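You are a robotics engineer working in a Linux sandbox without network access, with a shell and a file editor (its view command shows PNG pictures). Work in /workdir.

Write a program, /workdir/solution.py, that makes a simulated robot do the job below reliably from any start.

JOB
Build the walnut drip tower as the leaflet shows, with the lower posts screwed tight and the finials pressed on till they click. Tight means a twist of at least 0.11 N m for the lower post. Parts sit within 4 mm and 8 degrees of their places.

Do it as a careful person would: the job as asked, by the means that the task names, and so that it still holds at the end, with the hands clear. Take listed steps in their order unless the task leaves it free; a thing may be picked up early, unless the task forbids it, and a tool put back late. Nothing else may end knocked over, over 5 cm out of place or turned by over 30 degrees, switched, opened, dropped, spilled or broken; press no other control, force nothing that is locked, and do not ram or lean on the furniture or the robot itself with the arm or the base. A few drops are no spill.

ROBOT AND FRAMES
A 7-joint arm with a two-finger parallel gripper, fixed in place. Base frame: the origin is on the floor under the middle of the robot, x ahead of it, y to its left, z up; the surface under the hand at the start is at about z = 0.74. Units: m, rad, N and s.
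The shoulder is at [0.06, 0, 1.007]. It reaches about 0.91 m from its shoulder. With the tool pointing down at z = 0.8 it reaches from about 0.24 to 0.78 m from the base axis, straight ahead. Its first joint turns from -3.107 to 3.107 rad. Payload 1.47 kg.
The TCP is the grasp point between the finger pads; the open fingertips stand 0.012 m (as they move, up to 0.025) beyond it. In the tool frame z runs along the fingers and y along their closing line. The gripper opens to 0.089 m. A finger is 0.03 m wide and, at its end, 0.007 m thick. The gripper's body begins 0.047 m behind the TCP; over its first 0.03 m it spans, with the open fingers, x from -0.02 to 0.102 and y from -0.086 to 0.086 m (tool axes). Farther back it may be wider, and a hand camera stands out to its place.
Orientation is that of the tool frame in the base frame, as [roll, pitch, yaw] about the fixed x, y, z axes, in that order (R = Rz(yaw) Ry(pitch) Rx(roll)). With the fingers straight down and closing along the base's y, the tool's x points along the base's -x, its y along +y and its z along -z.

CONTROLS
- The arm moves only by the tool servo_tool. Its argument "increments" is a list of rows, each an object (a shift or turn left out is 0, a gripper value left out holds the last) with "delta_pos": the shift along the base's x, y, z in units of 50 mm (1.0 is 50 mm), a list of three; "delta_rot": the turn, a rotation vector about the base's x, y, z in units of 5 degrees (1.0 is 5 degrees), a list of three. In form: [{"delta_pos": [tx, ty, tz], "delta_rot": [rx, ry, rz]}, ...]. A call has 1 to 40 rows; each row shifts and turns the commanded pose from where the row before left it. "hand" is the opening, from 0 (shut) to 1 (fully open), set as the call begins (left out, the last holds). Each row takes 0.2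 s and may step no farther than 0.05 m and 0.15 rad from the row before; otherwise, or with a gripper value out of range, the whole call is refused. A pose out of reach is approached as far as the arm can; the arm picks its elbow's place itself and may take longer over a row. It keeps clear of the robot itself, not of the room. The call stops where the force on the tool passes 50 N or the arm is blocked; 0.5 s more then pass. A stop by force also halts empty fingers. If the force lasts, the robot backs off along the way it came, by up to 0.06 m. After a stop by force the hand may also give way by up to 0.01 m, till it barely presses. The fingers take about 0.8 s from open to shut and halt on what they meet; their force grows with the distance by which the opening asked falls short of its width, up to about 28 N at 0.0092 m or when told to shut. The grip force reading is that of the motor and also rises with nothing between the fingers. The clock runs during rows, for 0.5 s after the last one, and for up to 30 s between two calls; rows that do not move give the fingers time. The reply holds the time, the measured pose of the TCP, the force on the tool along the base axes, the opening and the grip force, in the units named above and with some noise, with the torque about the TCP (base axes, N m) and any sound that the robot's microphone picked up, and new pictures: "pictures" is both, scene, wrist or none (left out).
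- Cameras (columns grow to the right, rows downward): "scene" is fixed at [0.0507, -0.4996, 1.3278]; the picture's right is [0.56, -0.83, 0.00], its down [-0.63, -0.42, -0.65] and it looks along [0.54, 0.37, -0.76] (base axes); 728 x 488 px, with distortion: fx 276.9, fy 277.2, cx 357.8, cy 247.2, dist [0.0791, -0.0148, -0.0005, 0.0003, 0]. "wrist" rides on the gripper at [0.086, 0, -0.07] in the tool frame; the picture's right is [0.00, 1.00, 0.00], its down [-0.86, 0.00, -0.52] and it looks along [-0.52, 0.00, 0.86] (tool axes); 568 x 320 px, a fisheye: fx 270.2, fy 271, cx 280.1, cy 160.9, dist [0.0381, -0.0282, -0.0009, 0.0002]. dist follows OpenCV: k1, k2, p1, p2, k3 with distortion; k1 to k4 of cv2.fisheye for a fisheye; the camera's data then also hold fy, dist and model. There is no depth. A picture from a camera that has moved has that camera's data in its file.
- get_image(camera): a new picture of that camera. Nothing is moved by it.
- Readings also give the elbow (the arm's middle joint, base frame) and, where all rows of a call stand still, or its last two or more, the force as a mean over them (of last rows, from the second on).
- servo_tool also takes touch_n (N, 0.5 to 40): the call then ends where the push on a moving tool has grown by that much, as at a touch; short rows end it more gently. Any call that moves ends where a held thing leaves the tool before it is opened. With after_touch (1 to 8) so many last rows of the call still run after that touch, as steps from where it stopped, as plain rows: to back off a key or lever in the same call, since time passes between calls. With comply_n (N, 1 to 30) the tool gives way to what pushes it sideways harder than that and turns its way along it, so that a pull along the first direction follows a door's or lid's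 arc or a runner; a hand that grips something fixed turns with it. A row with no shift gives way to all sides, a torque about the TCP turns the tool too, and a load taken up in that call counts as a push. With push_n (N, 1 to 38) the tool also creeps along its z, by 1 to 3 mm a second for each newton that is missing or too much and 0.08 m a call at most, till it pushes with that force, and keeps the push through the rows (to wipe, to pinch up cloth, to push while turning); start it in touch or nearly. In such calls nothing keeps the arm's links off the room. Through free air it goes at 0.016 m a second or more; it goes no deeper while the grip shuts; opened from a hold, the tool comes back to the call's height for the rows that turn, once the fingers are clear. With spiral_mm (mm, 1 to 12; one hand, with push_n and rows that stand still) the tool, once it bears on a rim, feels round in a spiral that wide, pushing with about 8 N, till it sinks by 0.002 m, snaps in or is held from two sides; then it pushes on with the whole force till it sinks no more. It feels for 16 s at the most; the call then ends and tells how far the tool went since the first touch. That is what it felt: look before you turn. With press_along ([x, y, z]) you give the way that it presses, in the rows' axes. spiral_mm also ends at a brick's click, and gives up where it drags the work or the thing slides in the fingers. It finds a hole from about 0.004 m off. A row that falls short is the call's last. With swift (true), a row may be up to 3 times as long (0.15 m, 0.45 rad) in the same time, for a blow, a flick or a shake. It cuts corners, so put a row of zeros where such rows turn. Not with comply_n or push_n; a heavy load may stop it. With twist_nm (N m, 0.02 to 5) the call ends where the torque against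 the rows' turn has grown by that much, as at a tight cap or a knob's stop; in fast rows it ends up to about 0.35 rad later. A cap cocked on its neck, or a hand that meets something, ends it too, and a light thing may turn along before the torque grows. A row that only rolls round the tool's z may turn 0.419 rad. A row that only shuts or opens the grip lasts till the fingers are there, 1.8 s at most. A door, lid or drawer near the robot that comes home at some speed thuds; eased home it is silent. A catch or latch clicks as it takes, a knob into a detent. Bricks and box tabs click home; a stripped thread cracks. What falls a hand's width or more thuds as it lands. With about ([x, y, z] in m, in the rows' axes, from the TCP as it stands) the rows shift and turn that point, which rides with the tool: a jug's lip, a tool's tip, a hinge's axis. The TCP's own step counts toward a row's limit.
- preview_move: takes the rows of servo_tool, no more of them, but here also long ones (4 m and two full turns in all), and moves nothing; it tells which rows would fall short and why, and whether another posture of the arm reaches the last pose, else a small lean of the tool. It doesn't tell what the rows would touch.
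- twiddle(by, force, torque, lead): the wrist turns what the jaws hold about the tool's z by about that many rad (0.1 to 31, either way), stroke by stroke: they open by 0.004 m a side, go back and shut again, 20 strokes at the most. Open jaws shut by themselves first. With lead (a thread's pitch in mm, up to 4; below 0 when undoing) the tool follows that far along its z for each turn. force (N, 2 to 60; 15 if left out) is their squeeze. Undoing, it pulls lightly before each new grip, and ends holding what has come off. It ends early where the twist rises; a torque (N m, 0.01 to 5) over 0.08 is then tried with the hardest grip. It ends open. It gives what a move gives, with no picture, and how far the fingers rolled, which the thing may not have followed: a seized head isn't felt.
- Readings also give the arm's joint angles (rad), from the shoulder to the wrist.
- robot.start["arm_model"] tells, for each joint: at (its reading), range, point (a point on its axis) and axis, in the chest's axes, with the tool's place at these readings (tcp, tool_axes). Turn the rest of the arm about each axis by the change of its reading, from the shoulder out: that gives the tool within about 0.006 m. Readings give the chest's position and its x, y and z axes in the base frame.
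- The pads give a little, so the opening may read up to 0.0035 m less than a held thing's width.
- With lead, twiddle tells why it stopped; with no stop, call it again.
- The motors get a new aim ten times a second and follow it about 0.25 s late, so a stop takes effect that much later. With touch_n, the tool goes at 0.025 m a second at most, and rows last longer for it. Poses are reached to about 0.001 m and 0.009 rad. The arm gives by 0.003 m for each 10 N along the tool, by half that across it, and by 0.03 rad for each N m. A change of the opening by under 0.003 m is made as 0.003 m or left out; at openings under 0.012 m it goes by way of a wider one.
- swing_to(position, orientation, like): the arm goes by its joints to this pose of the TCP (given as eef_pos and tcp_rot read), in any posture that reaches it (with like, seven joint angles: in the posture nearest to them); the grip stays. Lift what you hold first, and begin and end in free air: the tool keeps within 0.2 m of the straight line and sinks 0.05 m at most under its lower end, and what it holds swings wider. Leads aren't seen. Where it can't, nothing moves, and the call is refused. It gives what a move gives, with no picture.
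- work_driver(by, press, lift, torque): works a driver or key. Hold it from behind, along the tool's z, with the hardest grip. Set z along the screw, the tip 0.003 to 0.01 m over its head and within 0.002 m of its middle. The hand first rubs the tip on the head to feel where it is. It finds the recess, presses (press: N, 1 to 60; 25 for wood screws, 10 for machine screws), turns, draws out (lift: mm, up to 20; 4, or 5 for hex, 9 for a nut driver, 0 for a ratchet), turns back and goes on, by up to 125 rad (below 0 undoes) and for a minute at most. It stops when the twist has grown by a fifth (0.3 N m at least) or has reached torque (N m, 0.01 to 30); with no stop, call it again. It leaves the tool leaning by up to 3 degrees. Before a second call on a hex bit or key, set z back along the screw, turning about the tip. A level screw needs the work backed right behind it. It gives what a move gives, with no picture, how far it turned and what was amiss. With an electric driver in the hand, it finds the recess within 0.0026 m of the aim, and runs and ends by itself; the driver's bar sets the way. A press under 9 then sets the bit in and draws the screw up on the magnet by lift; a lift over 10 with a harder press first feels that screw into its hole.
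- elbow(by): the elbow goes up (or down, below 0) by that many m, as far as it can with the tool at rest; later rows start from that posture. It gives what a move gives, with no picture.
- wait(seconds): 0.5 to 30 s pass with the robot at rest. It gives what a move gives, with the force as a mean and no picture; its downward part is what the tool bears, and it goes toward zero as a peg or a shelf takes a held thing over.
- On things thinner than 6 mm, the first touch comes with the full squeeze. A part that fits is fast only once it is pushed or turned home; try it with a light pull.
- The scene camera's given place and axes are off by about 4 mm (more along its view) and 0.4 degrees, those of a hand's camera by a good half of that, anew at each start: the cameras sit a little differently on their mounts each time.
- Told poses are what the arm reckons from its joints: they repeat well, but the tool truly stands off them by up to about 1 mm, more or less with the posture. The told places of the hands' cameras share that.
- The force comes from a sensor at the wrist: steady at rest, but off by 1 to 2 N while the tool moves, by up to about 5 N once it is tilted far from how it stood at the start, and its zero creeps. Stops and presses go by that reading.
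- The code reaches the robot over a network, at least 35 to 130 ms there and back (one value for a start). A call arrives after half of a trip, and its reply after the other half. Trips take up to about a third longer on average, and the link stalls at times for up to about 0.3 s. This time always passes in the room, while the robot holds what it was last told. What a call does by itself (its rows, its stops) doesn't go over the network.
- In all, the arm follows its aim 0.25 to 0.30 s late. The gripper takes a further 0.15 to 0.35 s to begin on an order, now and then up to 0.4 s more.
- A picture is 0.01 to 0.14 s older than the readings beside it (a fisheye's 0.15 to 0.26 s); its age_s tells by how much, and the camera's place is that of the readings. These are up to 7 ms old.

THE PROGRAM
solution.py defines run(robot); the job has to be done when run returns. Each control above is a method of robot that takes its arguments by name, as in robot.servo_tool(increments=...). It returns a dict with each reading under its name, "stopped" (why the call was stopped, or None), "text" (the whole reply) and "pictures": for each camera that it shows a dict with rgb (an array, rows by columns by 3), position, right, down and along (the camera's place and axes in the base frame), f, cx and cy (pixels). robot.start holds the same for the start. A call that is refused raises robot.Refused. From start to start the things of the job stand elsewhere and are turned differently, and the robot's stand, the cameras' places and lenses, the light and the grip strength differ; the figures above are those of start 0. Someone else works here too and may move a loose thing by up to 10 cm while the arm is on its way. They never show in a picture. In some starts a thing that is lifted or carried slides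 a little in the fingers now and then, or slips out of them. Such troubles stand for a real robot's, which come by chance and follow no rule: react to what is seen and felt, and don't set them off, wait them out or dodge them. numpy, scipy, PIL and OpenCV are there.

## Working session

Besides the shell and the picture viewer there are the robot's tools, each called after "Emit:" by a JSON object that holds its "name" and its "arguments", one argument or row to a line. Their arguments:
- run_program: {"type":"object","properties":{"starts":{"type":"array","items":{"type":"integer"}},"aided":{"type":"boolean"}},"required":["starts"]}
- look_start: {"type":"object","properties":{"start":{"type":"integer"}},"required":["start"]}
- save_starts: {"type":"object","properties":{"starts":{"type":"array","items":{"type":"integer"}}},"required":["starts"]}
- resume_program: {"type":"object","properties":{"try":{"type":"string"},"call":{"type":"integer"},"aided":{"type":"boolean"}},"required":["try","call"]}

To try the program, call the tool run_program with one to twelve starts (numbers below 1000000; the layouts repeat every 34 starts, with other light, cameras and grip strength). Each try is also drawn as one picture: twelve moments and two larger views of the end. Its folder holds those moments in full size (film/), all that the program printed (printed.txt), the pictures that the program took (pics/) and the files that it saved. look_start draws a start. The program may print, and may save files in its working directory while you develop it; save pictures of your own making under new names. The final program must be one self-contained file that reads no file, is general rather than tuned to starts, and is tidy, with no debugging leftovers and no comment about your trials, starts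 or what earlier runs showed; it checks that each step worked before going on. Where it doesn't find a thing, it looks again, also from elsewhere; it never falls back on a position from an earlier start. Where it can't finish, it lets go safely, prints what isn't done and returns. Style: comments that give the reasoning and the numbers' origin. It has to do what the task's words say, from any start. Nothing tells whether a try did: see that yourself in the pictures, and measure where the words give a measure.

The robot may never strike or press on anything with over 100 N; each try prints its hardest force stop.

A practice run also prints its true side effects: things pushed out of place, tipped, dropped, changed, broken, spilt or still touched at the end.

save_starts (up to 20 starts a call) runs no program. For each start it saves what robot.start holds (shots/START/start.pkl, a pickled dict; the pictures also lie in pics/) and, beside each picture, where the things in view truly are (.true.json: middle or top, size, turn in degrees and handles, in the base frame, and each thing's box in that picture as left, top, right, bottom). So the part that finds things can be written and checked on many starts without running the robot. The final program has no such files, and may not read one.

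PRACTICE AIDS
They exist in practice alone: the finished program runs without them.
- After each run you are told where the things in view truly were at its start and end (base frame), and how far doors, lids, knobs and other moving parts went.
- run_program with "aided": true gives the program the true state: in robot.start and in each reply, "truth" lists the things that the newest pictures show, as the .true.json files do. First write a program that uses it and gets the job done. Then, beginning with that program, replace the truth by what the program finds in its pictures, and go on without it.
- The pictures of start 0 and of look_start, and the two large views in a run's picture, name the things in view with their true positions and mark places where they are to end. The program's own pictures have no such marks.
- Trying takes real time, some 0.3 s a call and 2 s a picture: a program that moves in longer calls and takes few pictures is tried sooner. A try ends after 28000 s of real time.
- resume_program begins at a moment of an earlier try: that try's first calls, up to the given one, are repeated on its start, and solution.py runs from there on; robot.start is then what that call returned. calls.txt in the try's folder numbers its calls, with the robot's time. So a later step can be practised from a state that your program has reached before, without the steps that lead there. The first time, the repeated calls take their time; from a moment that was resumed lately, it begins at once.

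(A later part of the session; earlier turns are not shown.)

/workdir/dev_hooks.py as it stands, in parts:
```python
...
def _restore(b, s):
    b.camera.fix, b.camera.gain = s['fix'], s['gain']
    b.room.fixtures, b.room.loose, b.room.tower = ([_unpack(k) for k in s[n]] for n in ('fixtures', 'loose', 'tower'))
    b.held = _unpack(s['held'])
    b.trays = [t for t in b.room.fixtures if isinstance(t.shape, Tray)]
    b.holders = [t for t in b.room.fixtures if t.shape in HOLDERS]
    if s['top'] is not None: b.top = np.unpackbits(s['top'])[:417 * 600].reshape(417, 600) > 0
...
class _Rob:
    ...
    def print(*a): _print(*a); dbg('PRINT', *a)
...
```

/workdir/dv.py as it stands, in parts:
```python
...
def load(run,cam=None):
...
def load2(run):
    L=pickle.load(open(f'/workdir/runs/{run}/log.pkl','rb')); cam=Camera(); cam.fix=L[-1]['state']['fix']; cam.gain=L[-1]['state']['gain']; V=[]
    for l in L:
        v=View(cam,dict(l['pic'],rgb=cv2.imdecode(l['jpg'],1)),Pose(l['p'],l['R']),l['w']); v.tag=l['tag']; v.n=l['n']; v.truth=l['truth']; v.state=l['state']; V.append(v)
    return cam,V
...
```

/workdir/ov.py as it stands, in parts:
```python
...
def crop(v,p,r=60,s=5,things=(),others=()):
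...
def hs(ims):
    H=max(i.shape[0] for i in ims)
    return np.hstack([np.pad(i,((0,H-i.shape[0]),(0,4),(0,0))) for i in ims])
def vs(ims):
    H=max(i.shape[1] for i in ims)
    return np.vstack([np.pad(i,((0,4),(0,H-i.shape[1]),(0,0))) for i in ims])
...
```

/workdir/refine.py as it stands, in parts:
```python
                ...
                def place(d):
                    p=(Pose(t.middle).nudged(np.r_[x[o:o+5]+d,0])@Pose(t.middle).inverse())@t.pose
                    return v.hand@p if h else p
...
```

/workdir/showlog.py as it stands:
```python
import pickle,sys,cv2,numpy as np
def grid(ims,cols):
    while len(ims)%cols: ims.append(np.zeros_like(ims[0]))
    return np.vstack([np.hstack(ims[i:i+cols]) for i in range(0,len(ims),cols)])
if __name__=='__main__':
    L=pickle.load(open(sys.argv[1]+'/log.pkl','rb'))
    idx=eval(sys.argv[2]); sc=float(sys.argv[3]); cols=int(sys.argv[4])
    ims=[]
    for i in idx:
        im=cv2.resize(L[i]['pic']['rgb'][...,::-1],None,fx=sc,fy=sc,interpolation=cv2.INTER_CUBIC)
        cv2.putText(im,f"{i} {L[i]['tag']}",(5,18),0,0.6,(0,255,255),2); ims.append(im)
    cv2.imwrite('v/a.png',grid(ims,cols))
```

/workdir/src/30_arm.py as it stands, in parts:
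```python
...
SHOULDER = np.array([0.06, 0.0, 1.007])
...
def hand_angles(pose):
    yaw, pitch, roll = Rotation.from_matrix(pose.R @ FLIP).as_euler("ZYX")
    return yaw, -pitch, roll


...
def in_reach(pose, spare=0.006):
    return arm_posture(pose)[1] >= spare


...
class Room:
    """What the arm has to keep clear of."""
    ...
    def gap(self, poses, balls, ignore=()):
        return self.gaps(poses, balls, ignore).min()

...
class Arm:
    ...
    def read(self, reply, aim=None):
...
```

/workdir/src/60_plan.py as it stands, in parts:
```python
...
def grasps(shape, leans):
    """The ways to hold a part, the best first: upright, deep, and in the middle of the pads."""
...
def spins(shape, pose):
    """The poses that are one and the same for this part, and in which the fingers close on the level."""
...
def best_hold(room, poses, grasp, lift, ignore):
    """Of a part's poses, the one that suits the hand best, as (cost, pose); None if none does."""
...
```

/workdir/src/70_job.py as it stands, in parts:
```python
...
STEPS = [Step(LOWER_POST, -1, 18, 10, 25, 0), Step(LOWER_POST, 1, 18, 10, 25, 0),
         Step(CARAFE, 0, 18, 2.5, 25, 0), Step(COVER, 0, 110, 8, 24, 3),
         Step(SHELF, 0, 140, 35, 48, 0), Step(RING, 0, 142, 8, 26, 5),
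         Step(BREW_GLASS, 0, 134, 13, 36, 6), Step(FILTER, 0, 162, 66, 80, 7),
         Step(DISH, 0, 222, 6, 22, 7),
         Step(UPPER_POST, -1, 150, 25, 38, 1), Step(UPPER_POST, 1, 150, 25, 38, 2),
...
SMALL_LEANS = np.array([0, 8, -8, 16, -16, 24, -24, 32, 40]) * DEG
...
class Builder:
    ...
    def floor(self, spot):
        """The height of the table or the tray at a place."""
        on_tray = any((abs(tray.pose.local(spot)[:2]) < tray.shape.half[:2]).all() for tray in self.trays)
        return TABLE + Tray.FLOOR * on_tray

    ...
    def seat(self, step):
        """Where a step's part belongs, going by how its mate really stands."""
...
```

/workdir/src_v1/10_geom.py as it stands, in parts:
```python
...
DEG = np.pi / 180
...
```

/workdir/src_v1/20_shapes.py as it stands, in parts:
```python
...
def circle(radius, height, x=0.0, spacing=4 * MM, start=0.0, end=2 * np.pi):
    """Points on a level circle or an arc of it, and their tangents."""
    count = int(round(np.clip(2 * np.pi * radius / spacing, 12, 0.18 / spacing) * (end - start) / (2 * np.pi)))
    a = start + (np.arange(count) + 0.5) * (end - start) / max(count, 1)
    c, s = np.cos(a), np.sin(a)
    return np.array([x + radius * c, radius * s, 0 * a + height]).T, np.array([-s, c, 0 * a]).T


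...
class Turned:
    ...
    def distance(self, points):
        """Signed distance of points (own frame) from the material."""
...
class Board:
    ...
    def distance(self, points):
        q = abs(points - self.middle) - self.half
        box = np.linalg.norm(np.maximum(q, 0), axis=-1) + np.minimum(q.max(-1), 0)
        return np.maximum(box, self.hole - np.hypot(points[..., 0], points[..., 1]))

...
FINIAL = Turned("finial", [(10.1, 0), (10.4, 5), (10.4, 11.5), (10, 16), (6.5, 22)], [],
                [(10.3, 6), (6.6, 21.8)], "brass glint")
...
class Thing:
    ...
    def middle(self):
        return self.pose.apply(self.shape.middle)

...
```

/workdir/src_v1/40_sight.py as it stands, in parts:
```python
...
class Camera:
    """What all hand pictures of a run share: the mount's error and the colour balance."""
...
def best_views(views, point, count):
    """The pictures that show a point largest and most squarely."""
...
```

```bash
cd /workdir; grep -v "grip \|remeasure\|grounded" runs/015_start13/trace.txt | cut -c1-200 | grep -v "can't be reached" | awk 'NR<150' | grep -v "hold \|refit"; 
```

```text
[9 21]     elbow
[12 28]     elbow
[15 34]     elbow
[20 74] fix [ 0.3  0.5  1.2 -2.3  1.1  2. ] trays 2 holders 3 clutter [[216.0, 267.0], [81.0, 168.0]]
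[20 74] shelf 0.83 | shelf 0.82 | seat ring 0.75 | seat ring 0.72 | lid 0.65 | carafe co 0.75 | shower di 0.66 | stone fil 0.58 | lower pos 0.48 | lower pos 0.45 | upper pos 0.60 | upper pos 0.59 | dr
[20 74] ==== step 1 lower post cpu 229 q3 0.278
[20 74] plan lower post pick [90.  -0.1 -0.3] cost 0.0 0.21 at [363.  620.7 826.1] tilt 0
[32 103]     servo_tool 888.1 [-0.9 -0.2  0.3] stopped in row 5: touch
[33 105]   inserted [-0.  -0.6  3.9] [-0.9 -1.4  0.1] [29.6 -0.2 -0.2]
[34 170]     twiddle 885.0 [-0.1  0.4 -0.3] fingers rolled: 19.024
[35 205]     twiddle 884.9 [ 0.1 -0.1 -0.1] fingers rolled: 5.358 / stopped: the twist at the wrist rose to the torque asked for
[38 212] placed lower post [-0.2  0.   0.2] tilt 0.0 
[38 212] ==== step 2 lower post cpu 237 q3 -0.49
[38 212] plan lower post pick [75.   8.2 -0.1] cost 0.32 0.35 at [325.5 661.2 825.8] tilt 0
[51 248]     servo_tool 886.7 [-0.1 -0.2  0.8] stopped in row 5: touch
[52 249]   inserted [0.2 0.  4.5] [-0.3 -0.2  0.7] [44.4  8.4 -0.2]
[54 253] plan lower post pick [44.4  0.1  0.1] cost 0.0 0.02 at [573.7 429.7 841.5] tilt 0
[61 330]     twiddle 886.6 [ 0.3 -0.4  0.2] fingers rolled: 18.675
[62 366]     twiddle 885.9 [ 0.1 -0.8  0.1] fingers rolled: 5.376 / stopped: the twist at the wrist rose to the torque asked for
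[65 372] placed lower post [0.1 0.  0.2] tilt 0.1 err [ 1.2 -0.7  0.2] truetilt 0
[65 372] ==== step 3 carafe cpu 243 q3 -0.147
[65 372] plan carafe pick [75.  -0.   0.1] cost 0.0 0.03 at [283.3 574.1 797.8] tilt 0
[78 412]   inserted [0.9 0.3 1.5] [ 0.8 -1.   3.6] [29.3  0.7  0.1]
[81 418] placed carafe [0.4 0.2 1. ] tilt 0.7 err [ 1.  -0.3  1.5] truetilt 0
[81 418] ==== step 4 carafe cover cpu 255 q3 0.059
[81 418] plan carafe cover pick [75.  -0.6 -0.6] cost 0.3 0.56 at [203.6 520.  754.1] tilt 1
[94 454]   inserted [-0.2  0.4  0.8] [-1.  -1.   4.8] [14.9  0.5  0.3]
[97 461] placed carafe cover [0.9 0.1 0.5] tilt 0.4 err [ 0.9 -0.3  0.2] truetilt 0
[97 461] ==== step 5 shelf cpu 264 q3 0.033
[97 461] plan shelf pick [-44.9  -0.2  -0.1] cost 0.0 0.2 at [733.2 132.7 758.2] tilt 0
[110 500]     servo_tool 900.4 [1.  1.6 1. ] stopped in row 14: touch
[111 501]   inserted [0.4 1.1 1.5] [ 1.3  2.1 -0.6] [75.  -0.  -0.1]
[114 507] placed shelf [-0.4 -0.3  0.9] tilt 0.2 err [0.8 0.3 1.1] truetilt 0
[114 507] ==== step 6 seat ring cpu 275 q3 0.246
[114 507] plan seat ring pick [15.   0.3  0.1] cost 0.0 0.02 at [628.3 127.1 754.7] tilt 0
[127 536]   inserted [-0.2  0.2  0.7] [-1.1 -1.1  4.6] [44.7  0.2  0. ]
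[130 542] placed seat ring [-0.2 -0.2  0.6] tilt 0.2 err [0.7 0.1 0.9] truetilt 0
[130 542] ==== step 7 brew glass cpu 281 q3 0.194
[130 542] plan brew glass pick [60.  -0.1  0.3] cost 0.0 0.02 at [278.6 319.  794.2] tilt 0
[143 569]     servo_tool 967.3 [ 0.5 -0.6  1. ] stopped in row 6: touch
[144 571]   inserted [0.8 0.  1.1] [ 0.4 -0.5  0.6] [29.9  0.1 -0.6]
[147 577] placed brew glass [-0.1 -0.4  0.5] tilt 0.1 err [1.  0.2 1. ] truetilt 0
[147 577] ==== step 8 stone filter cpu 284 q3 0.25
[147 577] plan stone filter pick [60.   0.6 -0.2] cost 0.3 1.38 at [283.  457.3 777.1] tilt 1
[160 610]   inserted [ 0.2 -0.1  1.2] [ 0.2 -1.7  3. ] [29.9 -0.2  0.1]
[163 616] placed stone filter [-0.3 -0.4  0.5] tilt 0.2 err [ 0.8 -0.   1. ] truetilt 0
[163 616] ==== step 9 shower dish cpu 289 q3 0.264
[163 616] plan shower dish pick [30.  -1.5 -0.2] cost 0.3 0.33 at [361.6 225.6 748. ] tilt 1
[176 643]   inserted [ 0.1 -0.  -0.2] [ 0.4 -0.2  2.4] [30.  -0.1 -0. ]
[179 649] placed shower dish [-0.1 -0.3  0.3] tilt 0.3 err [0.9 0.2 0.6] truetilt 0
[179 649] ==== step 10 upper post cpu 293 q3 0.309
[179 649] plan upper post pick [60.   0.   0.1] cost 0.0 0.01 at [431.2 548.2 821.3] tilt 0
[192 679]   inserted [-0.9 -0.1  0.1] [-0.4 -0.4  3.1] [29.8 -0.1 -0.1]
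[195 685] placed upper post [-0.3  0.1  0.2] tilt 0.2 err [ 0.5 -0.5  0.6] truetilt 0
[195 685] ==== step 11 upper post cpu 297 q3 0.363
[195 685] plan upper post pick [45.   8.   0.1] cost 0.32 0.35 at [468.7 508.1 821.4] tilt 0
[208 713]   inserted [ 0.4 -0.1  0.3] [ 1.9 -1.1  2.9] [45.5  8.3 -0.5]
[211 720] placed upper post [ 0.3 -0.1  0.4] tilt 0.2 err [1.  0.1 0.8] truetilt 0
[211 720] ==== step 12 shelf cpu 300 q3 0.367
[211 720] plan shelf pick [-44.9  23.9  -0.2] cost 1.26 1.91 at [791.3 190.7 758.3] tilt 0
[224 759]   inserted [0.9 0.  1. ] [ 0.6 -0.7  3.6] [74.9 23.7 -0.4]
[228 767]     elbow
[228 767] placed shelf [-0.1 -0.6  0.8] tilt 0.2 err [ 0.4 -0.1  1. ] truetilt 0
[228 767] ==== step 13 finial cpu 310 q3 0.735
[228 767] plan finial pick [-0.  16.9  0.1] cost 1.14 1.85 at [837.8  56.1 757.5] tilt 1
[241 796]   inserted [0.  0.2 1. ] [ 0.  -0.8  4.1] [29.9 16.   0.1]
[244 802] placed finial [-0.3 -0.2  0.3] tilt 0.1 
[246 810]     servo_tool 1075.4 [-0.2 -1.3 18.2] heard: snap
[247 812] ==== step 14 finial cpu 315 q3 0.426
[247 812] ==== step 14 finial cpu 319 q3 0.426
[247 812] ==== step 14 finial cpu 323 q3 0.426
[247 812] ==== step 14 finial cpu 327 q3 0.426
[247 812] ==== step 14 finial cpu 331 q3 0.426
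[247 812] ==== step 14 finial cpu 335 q3 0.426
[247 812] ==== step 14 finial cpu 339 q3 0.426
[247 812] ==== step 14 finial cpu 343 q3 0.426
[247 812] ==== step 14 finial cpu 347 q3 0.426
[247 812] ==== step 14 finial cpu 351 q3 0.426
[247 812] ==== step 14 finial cpu 355 q3 0.426
[247 812] ==== step 14 finial cpu 359 q3 0.426
[247 812] ==== step 14 finial cpu 362 q3 0.426
[247 812] ==== step 14 finial cpu 366 q3 0.426
[247 812] ==== step 14 finial cpu 370 q3 0.426
[247 812] PRINT Not finished: the finial could not be set in place
```

```bash
cd /workdir; cat dv.py; cat t_stock.py; sed -n 230,238p runs/015_start6/calls.txt | cut -c1-400; ls runs/015_start6/*.pkl | tail -22
```

```text
import pickle,glob,time,sys,json
for f in sorted(glob.glob('/workdir/src/[1-7]*.py')): exec(compile(open(f).read(),f,'exec'))
np.set_printoptions(precision=4,suppress=True,linewidth=200)
from showlog import grid
NAMES={'walnut tower base':BASE,'upper post':UPPER_POST,'lower post':LOWER_POST,'tower shelf':SHELF,'white seat ring':RING,'drip carafe':CARAFE,'carafe cover':COVER,'brew glass':BREW_GLASS,'stone filter':FILTER,'shower dish':DISH,'drip valve':VALVE,'water glass':WATER_GLASS,'tower lid':LID}
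def load(run,cam=None):
    L=pickle.load(open(f'/workdir/runs/{run}/log.pkl','rb')); cam=cam or Camera()
    V=[View(cam,l['pic'],Pose(l['p'],l['R']),l['w']) for l in L]
    for v,l in zip(V,L): v.tag=l['tag']
    T=[]
    for l in L:
        for t in l.get('truth') or []:
            if not any(u['name']==t['name'] and np.linalg.norm(np.subtract(u['centre'],t['centre']))<.01 for u in T): T.append(t)
    return cam,V,T
def tthing(t):
    sh=NAMES.get(t['name'],FINIAL if 'finial' in t['name'] else None)
    if sh is None: return None
    return Thing(sh,Pose(np.array(t['centre'])-UP*t['size'][2]/2,turn(UP*t['yaw']*DEG)))
def big(v,s=2): return cv2.resize(v.picture['rgb'][...,::-1],None,fx=s,fy=s,interpolation=cv2.INTER_CUBIC)
def dots(im,uv,s=2,c=(0,0,255),r=1):
    for u in uv:
        if abs(u).max()<3000: cv2.circle(im,tuple(np.round((u+.5)*s-.5).astype(int).tolist()),r,c,-1)
RUNS=['008_start%d'%s for s in (0,3,6,11,13,14,18,19)]
exec(open('/workdir/dev_hooks.py').read().split("LOG, TR =")[0])
np.set_printoptions(precision=2,suppress=True,linewidth=200)
def load2(run):
    L=pickle.load(open(f'/workdir/runs/{run}/log.pkl','rb')); cam=Camera(); cam.fix=L[-1]['state']['fix']; cam.gain=L[-1]['state']['gain']; V=[]
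    for l in L:
        v=View(cam,dict(l['pic'],rgb=cv2.imdecode(l['jpg'],1)),Pose(l['p'],l['R']),l['w']); v.tag=l['tag']; v.n=l['n']; v.truth=l['truth']; v.state=l['state']; V.append(v)
    return cam,V
def st(v,k): return _unpack(v.state[k]) if k=='held' else [_unpack(x) for x in v.state[k]]
exec(open('/workdir/dv.py').read())
class FB(Builder):
    def __init__(s,cam): s.room,s.camera,s.held,s.trays,s.holders=Room(),cam,None,[],[]
for run in sys.argv[1:]:
    cam,V=load2(run); T=[]
    for v in V[:16]:
        for t in v.truth or []:
            if not any(u['name']==t['name'] and np.linalg.norm(np.subtract(u['centre'],t['centre']))<.01 for u in T): T.append(t)
    k=[i for i,v in enumerate(V) if 'survey<take_stock' in v.tag]; S=[V[i] for i in k]; t0=time.time()
    b=FB(cam); ch=Chart(S); b.top,b.trays=ch.table_top(),ch.trays()
    b.room.tower=st([v for v in V if 'take_stock' not in v.tag][0],'tower')[:1]
    b.room.fixtures=b.trays+ch.clutter(b.trays+b.room.tower)
    for sh in LISTING: b.list_parts(sh,S,ch)
    for sh in HOLDERS: b.holders+=b.candidates(sh,S,ch,[0],.35)[:1]
    def lab(th):
        d=[np.linalg.norm(th.middle-t['centre']) for t in T if NAMES.get(t['name'],FINIAL if 'finial' in t['name'] else 0) is th.shape]
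        return '' if not d or min(d)<.006 else f'!{min(d)*1000:.0f}'
    print(run,round(time.time()-t0),'s',[(t.shape.half[:2]*2000).round().tolist() for t in b.room.fixtures],[round(float(t.rating),2) for t in b.holders],len(b.room.loose))
    print('   ',' '.join(f"{t.shape.name[:7]} {t.rating:.2f}{lab(t)}"+(f" T{t.pose.tilt/DEG:.0f}" if t.pose.tilt>.06 else '') for t in b.room.loose))
230 731.1 s servo_tool
231 740.4 s servo_tool
232 742.8 s servo_tool
233 744.2 s servo_tool
234 745.9 s servo_tool
235 747.1 s servo_tool
236 748.0 s servo_tool
237 750.0 s servo_tool
238 753.3 s servo_tool
runs/015_start6/log.pkl
runs/015_start6/state_106.pkl
runs/015_start6/state_116.pkl
runs/015_start6/state_133.pkl
runs/015_start6/state_149.pkl
runs/015_start6/state_165.pkl
runs/015_start6/state_181.pkl
runs/015_start6/state_198.pkl
runs/015_start6/state_20.pkl
runs/015_start6/state_214.pkl
runs/015_start6/state_230.pkl
runs/015_start6/state_240.pkl
runs/015_start6/state_259.pkl
runs/015_start6/state_39.pkl
runs/015_start6/state_58.pkl
runs/015_start6/state_74.pkl
runs/015_start6/state_90.pkl
```

```bash
cd /workdir; cat > t_plan.py <<'E'
exec(open('/workdir/dv.py').read())
class FB(Builder):
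    def __init__(s): s.room,s.camera,s.held,s.trays,s.holders=Room(),Camera(),None,[],[]
def restore(run,call):
    b=FB(); _restore(b,pickle.load(open(f'/workdir/runs/{run}/state_{call}.pkl','rb'))); return b
E
cat > /tmp/a.py <<'E'
exec(open('/workdir/t_plan.py').read())
for run,call in (('015_start6',259),('015_start13',247)):
    b=restore(run,call); step=STEPS[13]
    f=[t for t in b.room.loose if t.shape is FINIAL][0]
    print(run,f.middle,np.linalg.norm((f.middle-SHOULDER)[:2]),[(t.shape.name,round(float(t.distance(f.middle[None])[0])*1000)) for t in b.room.things if t.distance(f.middle[None])[0]<.08])
    places=spins(FINIAL,b.seat(step))
    for g in grasps(FINIAL,SMALL_LEANS):
        pick=best_hold(b.room,spins(FINIAL,f.pose),g,.035,[f]); place=best_hold(b.room,places,g,.024,[f])
        print(round(hand_angles(g.hand)[1]/DEG),round(g.cost,2),pick and round(pick[0],2),place and round(place[0],2),end=' | ')
    print()
E
python3 /tmp/a.py; /usr/bin/time -v python3 t_stock.py 015_start6 2>&1 | egrep "Maximum res|start|Elapsed"
```

```text
015_start6 [0.85 0.15 0.75] 0.8004178710708266 [('furniture', 9), ('finial', -10)]
0 0.0 None None | 0 0.3 None None | 0 0.3 None None | 8 0.32 None None | -8 0.32 None None | 8 0.52 None None | -8 0.52 None None | 0 0.6 None None | 8 0.62 None None | 8 0.62 None 0.27 | -8 0.62 None None | -8 0.62 None 0.53 | 16 0.64 None None | -16 0.64 None None | 8 0.68 None 0.43 | -8 0.68 None 0.7 | 8 0.82 None None | 8 0.82 None 0.34 | -8 0.82 None None | -8 0.82 None 0.59 | 16 0.84 None None | -16 0.84 None None | 8 0.92 None 0.27 | -8 0.92 None 0.53 | 16 0.94 None None | 16 0.94 None 0.27 | -16 0.94 None None | -16 0.94 None 0.5 | 24 0.96 None None | -24 0.96 None None | 8 0.98 None 0.43 | 8 0.98 None 0.22 | -8 0.98 None 0.7 | -8 0.98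 None 0.49 | 16 1.0 None None | -16 1.0 None None | 8 1.12 None 0.34 | -8 1.12 None 0.59 | 16 1.14 None 0.34 | -16 1.14 None 0.57 | 16 1.14 None None | -16 1.14 None None | 24 1.16 None None | -24 1.16 None None | 16 1.24 None 0.27 | -16 1.24 None 0.5 | 24 1.26 None None | 24 1.26 None None | -24 1.26 None None | -24 1.26 None None | 8 1.28 None 0.22 | -8 1.28 None 0.49 | 32 1.28 None None | 16 1.3 None 0.22 | -16 1.3 None 0.45 | 16 1.3 None None | -16 1.3 None None | 24 1.32 None None | -24 1.32 None None | 16 1.44 None 0.34 | -16 1.44 None 0.57 | 24 1.46 None 0.34 | -24 1.46 None 0.56 | 24 1.46 None None | -24 1.46 None None | 32 1.48 None None | 24 1.56 None None | -24 1.56 None None | 32 1.58 None None | 32 1.58 None None | 16 1.6 None 0.22 | -16 1.6 None 0.45 | 40 1.6 None None | 24 1.62 None None | 24 1.62 None 0.38 | -24 1.62 None None | -24 1.62 None 0.6 | 32 1.64 None None | 24 1.76 None 0.34 | -24 1.76 None 0.56 | 32 1.78 None None | 32 1.78 None None | 40 1.8 None None | 32 1.88 None None | 40 1.9 None None | 40 1.9 None None | 24 1.92 None 0.38 | -24 1.92 None 0.6 | 32 1.94 None 0.54 | 32 1.94 None None | 40 1.96 None None | 32 2.08 None None | 40 2.1 None None | 40 2.1 None None | 40 2.2 None None | 32 2.24 None 0.54 | 40 2.26 None None | 40 2.26 None 0.55 | 40 2.4 None None | 40 2.56 None 0.55 | 
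015_start13 [0.9  0.21 0.75] 0.8659989176339826 [('furniture', 35), ('finial', -10)]
0 0.0 None None | 0 0.3 None None | 0 0.3 None None | 8 0.32 None None | -8 0.32 None None | 8 0.52 None None | -8 0.52 None None | 0 0.6 None None | 8 0.62 None None | 8 0.62 None 0.79 | -8 0.62 None None | -8 0.62 None 1.23 | 16 0.64 None None | -16 0.64 None None | 8 0.68 None None | -8 0.68 None None | 8 0.82 None None | 8 0.82 None 1.08 | -8 0.82 None None | -8 0.82 None None | 16 0.84 None None | -16 0.84 None None | 8 0.92 None 0.79 | -8 0.92 None 1.23 | 16 0.94 None None | 16 0.94 None None | -16 0.94 None None | -16 0.94 None None | 24 0.96 None None | -24 0.96 None None | 8 0.98 None None | 8 0.98 None None | -8 0.98 None None | -8 0.98 None None | 16 1.0 None None | -16 1.0 None None | 8 1.12 None 1.08 | -8 1.12 None None | 16 1.14 None 0.4 | -16 1.14 None 0.69 | 16 1.14 None None | -16 1.14 None None | 24 1.16 None None | -24 1.16 None None | 16 1.24 None None | -16 1.24 None None | 24 1.26 None None | 24 1.26 None None | -24 1.26 None None | -24 1.26 None None | 8 1.28 None None | -8 1.28 None None | 32 1.28 None None | 16 1.3 None 0.26 | -16 1.3 None 0.55 | 16 1.3 None None | -16 1.3 None None | 24 1.32 None None | -24 1.32 None None | 16 1.44 None 0.4 | -16 1.44 None 0.69 | 24 1.46 None 1.05 | -24 1.46 None 1.1 | 24 1.46 None None | -24 1.46 None None | 32 1.48 None None | 24 1.56 None None | -24 1.56 None None | 32 1.58 None None | 32 1.58 None None | 16 1.6 None 0.26 | -16 1.6 None 0.55 | 40 1.6 None None | 24 1.62 None None | 24 1.62 None 0.41 | -24 1.62 None None | -24 1.62 None 0.67 | 32 1.64 None None | 24 1.76 None 1.05 | -24 1.76 None 1.1 | 32 1.78 None None | 32 1.78 None None | 40 1.8 None None | 32 1.88 None None | 40 1.9 None None | 40 1.9 None None | 24 1.92 None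 0.41 | -24 1.92 None 0.67 | 32 1.94 None 0.57 | 32 1.94 None None | 40 1.96 None None | 32 2.08 None None | 40 2.1 None None | 40 2.1 None None | 40 2.2 None None | 32 2.24 None 0.57 | 40 2.26 None None | 40 2.26 None 0.58 | 40 2.4 None None | 40 2.56 None 0.58 | 
```

```bash
cd /workdir; cat > /tmp/a.py <<'E'
exec(open('/workdir/t_plan.py').read())
for run,call in (('015_start6',259),('015_start13',247)):
    b=restore(run,call); step=STEPS[13]
    f=[t for t in b.room.loose if t.shape is FINIAL][0]
    print(run,f.pose.p*1000,f.pose.tilt/DEG,b.floor(f.middle))
    for t in b.room.fixtures: print(t.shape.name,type(t.shape).__name__,t.pose.p*1000,getattr(t.shape,'half',0)*1000,t.pose.yaw/DEG)
    for g in list(grasps(FINIAL,np.array([24,32])*DEG))[::3]:
        out=[]
        for pose in spins(FINIAL,f.pose):
            h=pose@g.hand
            if in_reach(h): out.append(round(b.room.gap([h],g.balls,[f])*1000,1))
        print(round(hand_angles(g.hand)[1]/DEG),round(g.cost,2),out)
E
python3 /tmp/a.py; cat > /tmp/m.py <<'E'
import sys,resource,runpy
sys.argv=['t_stock.py','015_start6']; runpy.run_path('/workdir/t_stock.py'); print(resource.getrusage(0).ru_maxrss/1000)
E
python3 /tmp/m.py
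```

```text
015_start6 [846.34 149.92 739.95] 0.4432369872536191 0.74
scene camera Board [  50.6  499.7 1277.7] [ 60.  60. 100.] 0.0
furniture Tray [689.75  57.75 740.  ] [135.76 166.52   6.  ] -45.00000000000001
furniture Tray [280.81 463.82 740.  ] [137.22 165.12   6.  ] -44.11859893798828
furniture Board [221. 765. 740.] [103.94 133.64  50.  ] -45.00000000000001
furniture Board [939.5 -39.  740. ] [111.   58.5  50. ] -89.99999999999999
holder Turned [354.2  453.79 747.7 ] 0 0.006037771917637215
holder Turned [700.51 -41.08 747.41] 0 0.0014653776625889701
holder Turned [172.58 395.33 747.49] 0 -0.003402723165681196
24 0.96 [np.float64(-3.5), np.float64(-3.7), np.float64(-3.5), np.float64(-3.6), np.float64(-3.5)]
24 1.26 [np.float64(-3.2), np.float64(-2.9), np.float64(-2.7), np.float64(-3.2), np.float64(-3.8)]
24 1.46 [np.float64(-3.2), np.float64(-3.8), np.float64(-3.6), np.float64(-3.5)]
24 1.56 [np.float64(-3.5), np.float64(-3.1), np.float64(-3.0), np.float64(-3.2), np.float64(-3.4)]
24 1.62 [np.float64(-3.6), np.float64(-3.5), np.float64(-0.5), np.float64(-3.3)]
24 1.76 [np.float64(-3.2), np.float64(-3.8), np.float64(-3.6), np.float64(-3.5)]
32 1.88 [np.float64(-3.0), np.float64(-3.5), np.float64(-2.7), np.float64(-4.0), np.float64(-3.7), np.float64(-3.8)]
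32 1.94 [np.float64(-3.1), np.float64(-3.5), np.float64(0.1), np.float64(0.0), np.float64(-3.6), np.float64(-3.6)]
015_start13 [900.86 207.34 741.37] 0.2860564616698185 0.74
scene camera Board [ 220.1  649.3 1277.6] [ 60.  60. 100.] 0.0
furniture Tray [303.91 497.07 740.  ] [139.05 165.86   6.  ] -46.84761428833008
furniture Tray [730.25  92.25 740.  ] [137.89 166.52   6.  ] -45.00000000000001
furniture Board [254. 810. 740.] [108.19 133.64  50.  ] -45.00000000000001
furniture Board [957.5 -15.  740. ] [40.5 84.  50. ] 0.0
holder Turned [378.95 478.84 748.54] 0 -0.0007647734792144627
holder Turned [736.42  -5.66 747.66] 0 0.0032731928023795966
holder Turned [195.59 428.51 748.25] 0 -0.008412509732641285
24 0.96 []
24 1.26 []
24 1.46 []
24 1.56 []
24 1.62 []
24 1.76 []
32 1.88 []
32 1.94 []
015_start6 38 s [[274.0, 331.0], [276.0, 331.0], [212.0, 265.0], [120.0, 222.0]] [0.67, 0.62, 0.56] 18
    shelf 0.82 shelf 0.78 seat ri 0.71 seat ri 0.69 lid 0.63 carafe  0.76 shower  0.66 stone f 0.61 lower p 0.52!55 lower p 0.42 upper p 0.59 upper p 0.58 drip va 0.70 finial 0.54 finial 0.47 carafe 0.50 brew gl 0.50 water g 0.47
1283.976
```

```bash
cd /workdir; cat > /tmp/b.py <<'E'
exec(open('/workdir/ov.py').read())
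ims=[]
for run,p in (('015_start6',[.846,.150,.751]),('015_start13',[.90,.21,.751])):
    cam,V=load2(run)
    p=np.array(p); vs_=best_views([v for v in V],p,3)
    ims.append(hs([crop(v,p,50,4) for v in vs_])); print([(v.n,v.tag) for v in vs_])
cv2.imwrite('v/a.png',vs(ims))
E
python3 /tmp/b.py
```

```text
[(221, 'take<mount<<module><_run_code'), (216, 'grip<take<mount<<module>'), (91, 'side_view<grip<take<mount')]
[(218, 'take<mount<<module><_run_code'), (213, 'grip<take<mount<<module>'), (229, 'side_view<grip<take<mount')]
```

View /workdir/v/a.png

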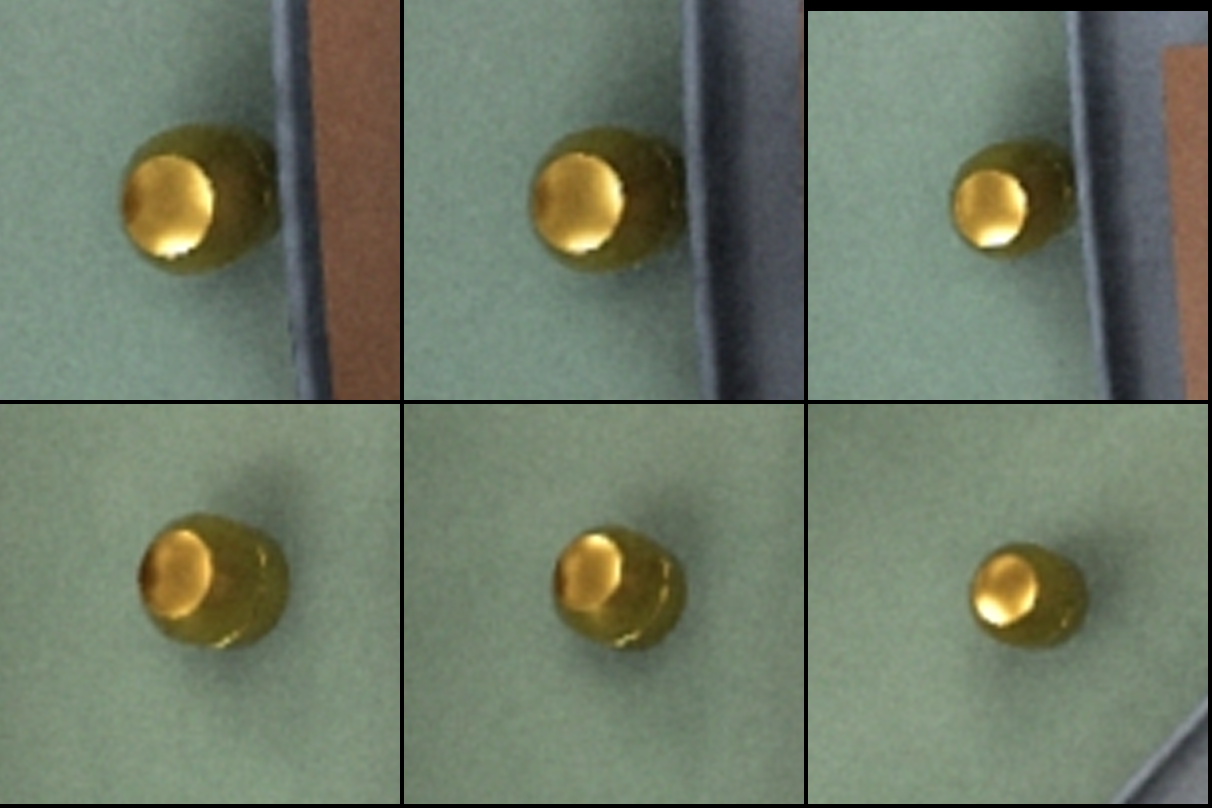

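```bash
cd /workdir; ls shots/13 shots/13/pics; python3 - <<'E'
import json,glob
for s in range(34):
    out=[]
    for f in glob.glob(f'/workdir/shots/{s}/pics/*.true.json'):
        T=json.load(open(f))
        T=T if isinstance(T,list) else T.get('things',T)
        out+=[t for t in T if 'finial' in str(t.get('name'))]
    if out: print(s,out)
E
cat shots/13/pics/*scene.json; cat mont.py | head -40
```

```text
shots/13:
pics
start.pkl

shots/13/pics:
000_scene.json
000_scene.png
000_scene.true.json
000_wrist.json
000_wrist.png
000_wrist.true.json
{"position": [0.2201, 0.6493, 1.3276], "right": [-0.992, -0.1265, 0.0], "down": [-0.1063, 0.8339, -0.5415], "along": [0.0685, -0.5372, -0.8407], "f": 307.1, "cx": 357.8, "cy": 247.2, "fy": 307.4, "dist": [0.0791, -0.0148, -0.0005, 0.0003, 0], "model": "radial", "age_s": 0.036}import pickle,cv2,numpy as np,sys
def load(s): return pickle.load(open(f'shots/{s}/start.pkl','rb'))
if __name__=='__main__':
  for k in range(5):
    ims=[load(s)['pictures']['scene']['rgb'][...,::-1].copy() for s in range(4*k,4*k+4)]
    for i,im in enumerate(ims): cv2.putText(im,str(4*k+i),(10,30),0,1,(0,0,255),2)
    cv2.imwrite(f'v/m{k}.png',np.vstack([np.hstack(ims[:2]),np.hstack(ims[2:])]))
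  im=load(0)['pictures']['scene']['rgb'][0:190,380:610,::-1]
  cv2.imwrite('v/leaf0.png',cv2.resize(im,None,fx=6,fy=6,interpolation=cv2.INTER_CUBIC))
```

```bash
cd /workdir; cat > /tmp/c.py <<'E'
import pickle,cv2,numpy as np
ims=[]
for s in range(34):
    P=pickle.load(open(f'/workdir/shots/{s}/start.pkl','rb'))['pictures']['scene']
    res=0.0015
    X=np.arange(1.05,0.35,-res);Y=np.arange(0.40,-0.45,-res)
    pts=np.stack([X[:,None]+0*Y,0*X[:,None]+Y,0*X[:,None]+0*Y+.75],-1)
    R=np.column_stack([P[k] for k in('right','down','along')]); q=(pts-P['position'])@R
    x,y=q[...,0]/q[...,2],q[...,1]/q[...,2]; r2=x*x+y*y; k1,k2=P['dist'][:2]; d=1+k1*r2+k2*r2*r2
    im=cv2.remap(P['rgb'][...,::-1].copy(),(P['cx']+P['f']*x*d).astype('f'),(P['cy']+P['fy']*y*d).astype('f'),cv2.INTER_CUBIC)
    c=(int(.4/res),int((1.05-.06)/res))
    for r in (.8,.87): cv2.circle(im,c,int(r/res),(0,0,255),1)
    cv2.putText(im,str(s),(10,30),0,1,(0,0,255),2); ims.append(im[:400])
ims+= [ims[0]*0]*2
for k in range(3): cv2.imwrite(f'/workdir/v/f{k}.png',np.vstack([np.hstack(ims[12*k+3*j:12*k+3*j+3]) for j in range(4)]))
E
python3 /tmp/c.py
```

```text
(no output)
```

View /workdir/v/f0.png

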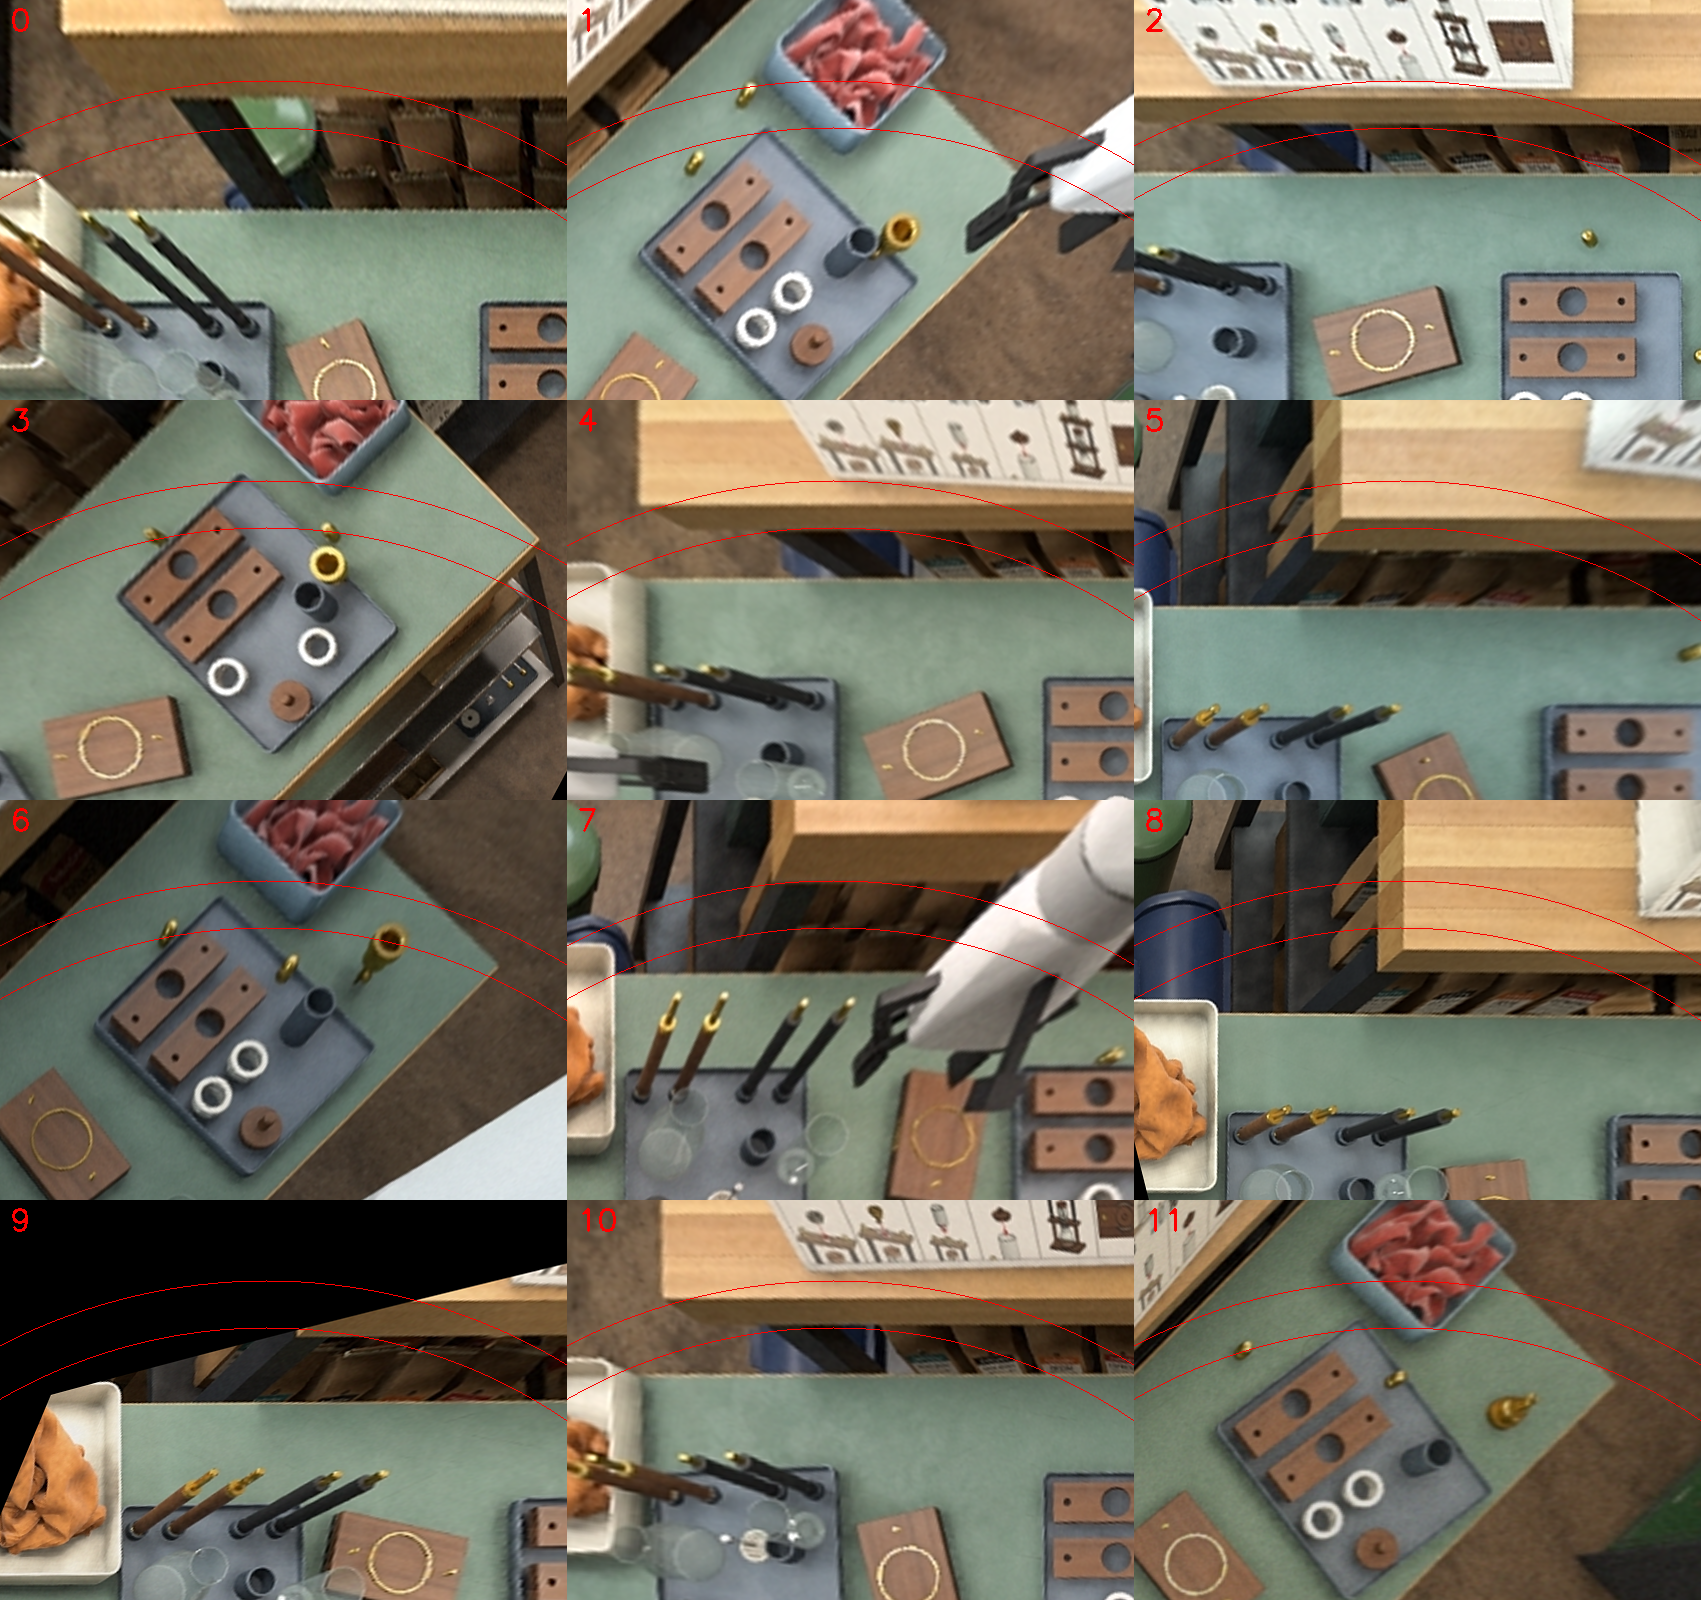

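```bash
cd /workdir; sed -i 's/res=0.0015/res=0.0024/; s/X=np.arange(1.05,0.35,-res);Y=np.arange(0.40,-0.45,-res)/X=np.arange(1.0,0.2,-res);Y=np.arange(0.30,-0.72,-res)/; s/c=(int(.4\/res),int((1.05-.06)\/res))/c=(int(.3\/res),int((1.0-.06)\/res))/' /tmp/c.py; sed -i 's/^for k in range(3).*/for k in range(2): cv2.imwrite(f"\/workdir\/v\/f{k}.png",np.vstack([np.hstack((ims+ims[-1:]*8)[20*k+4*j:20*k+4*j+4]) for j in range(5-k)]))/' /tmp/c.py; python3 /tmp/c.py
```

```text
(no output)
```

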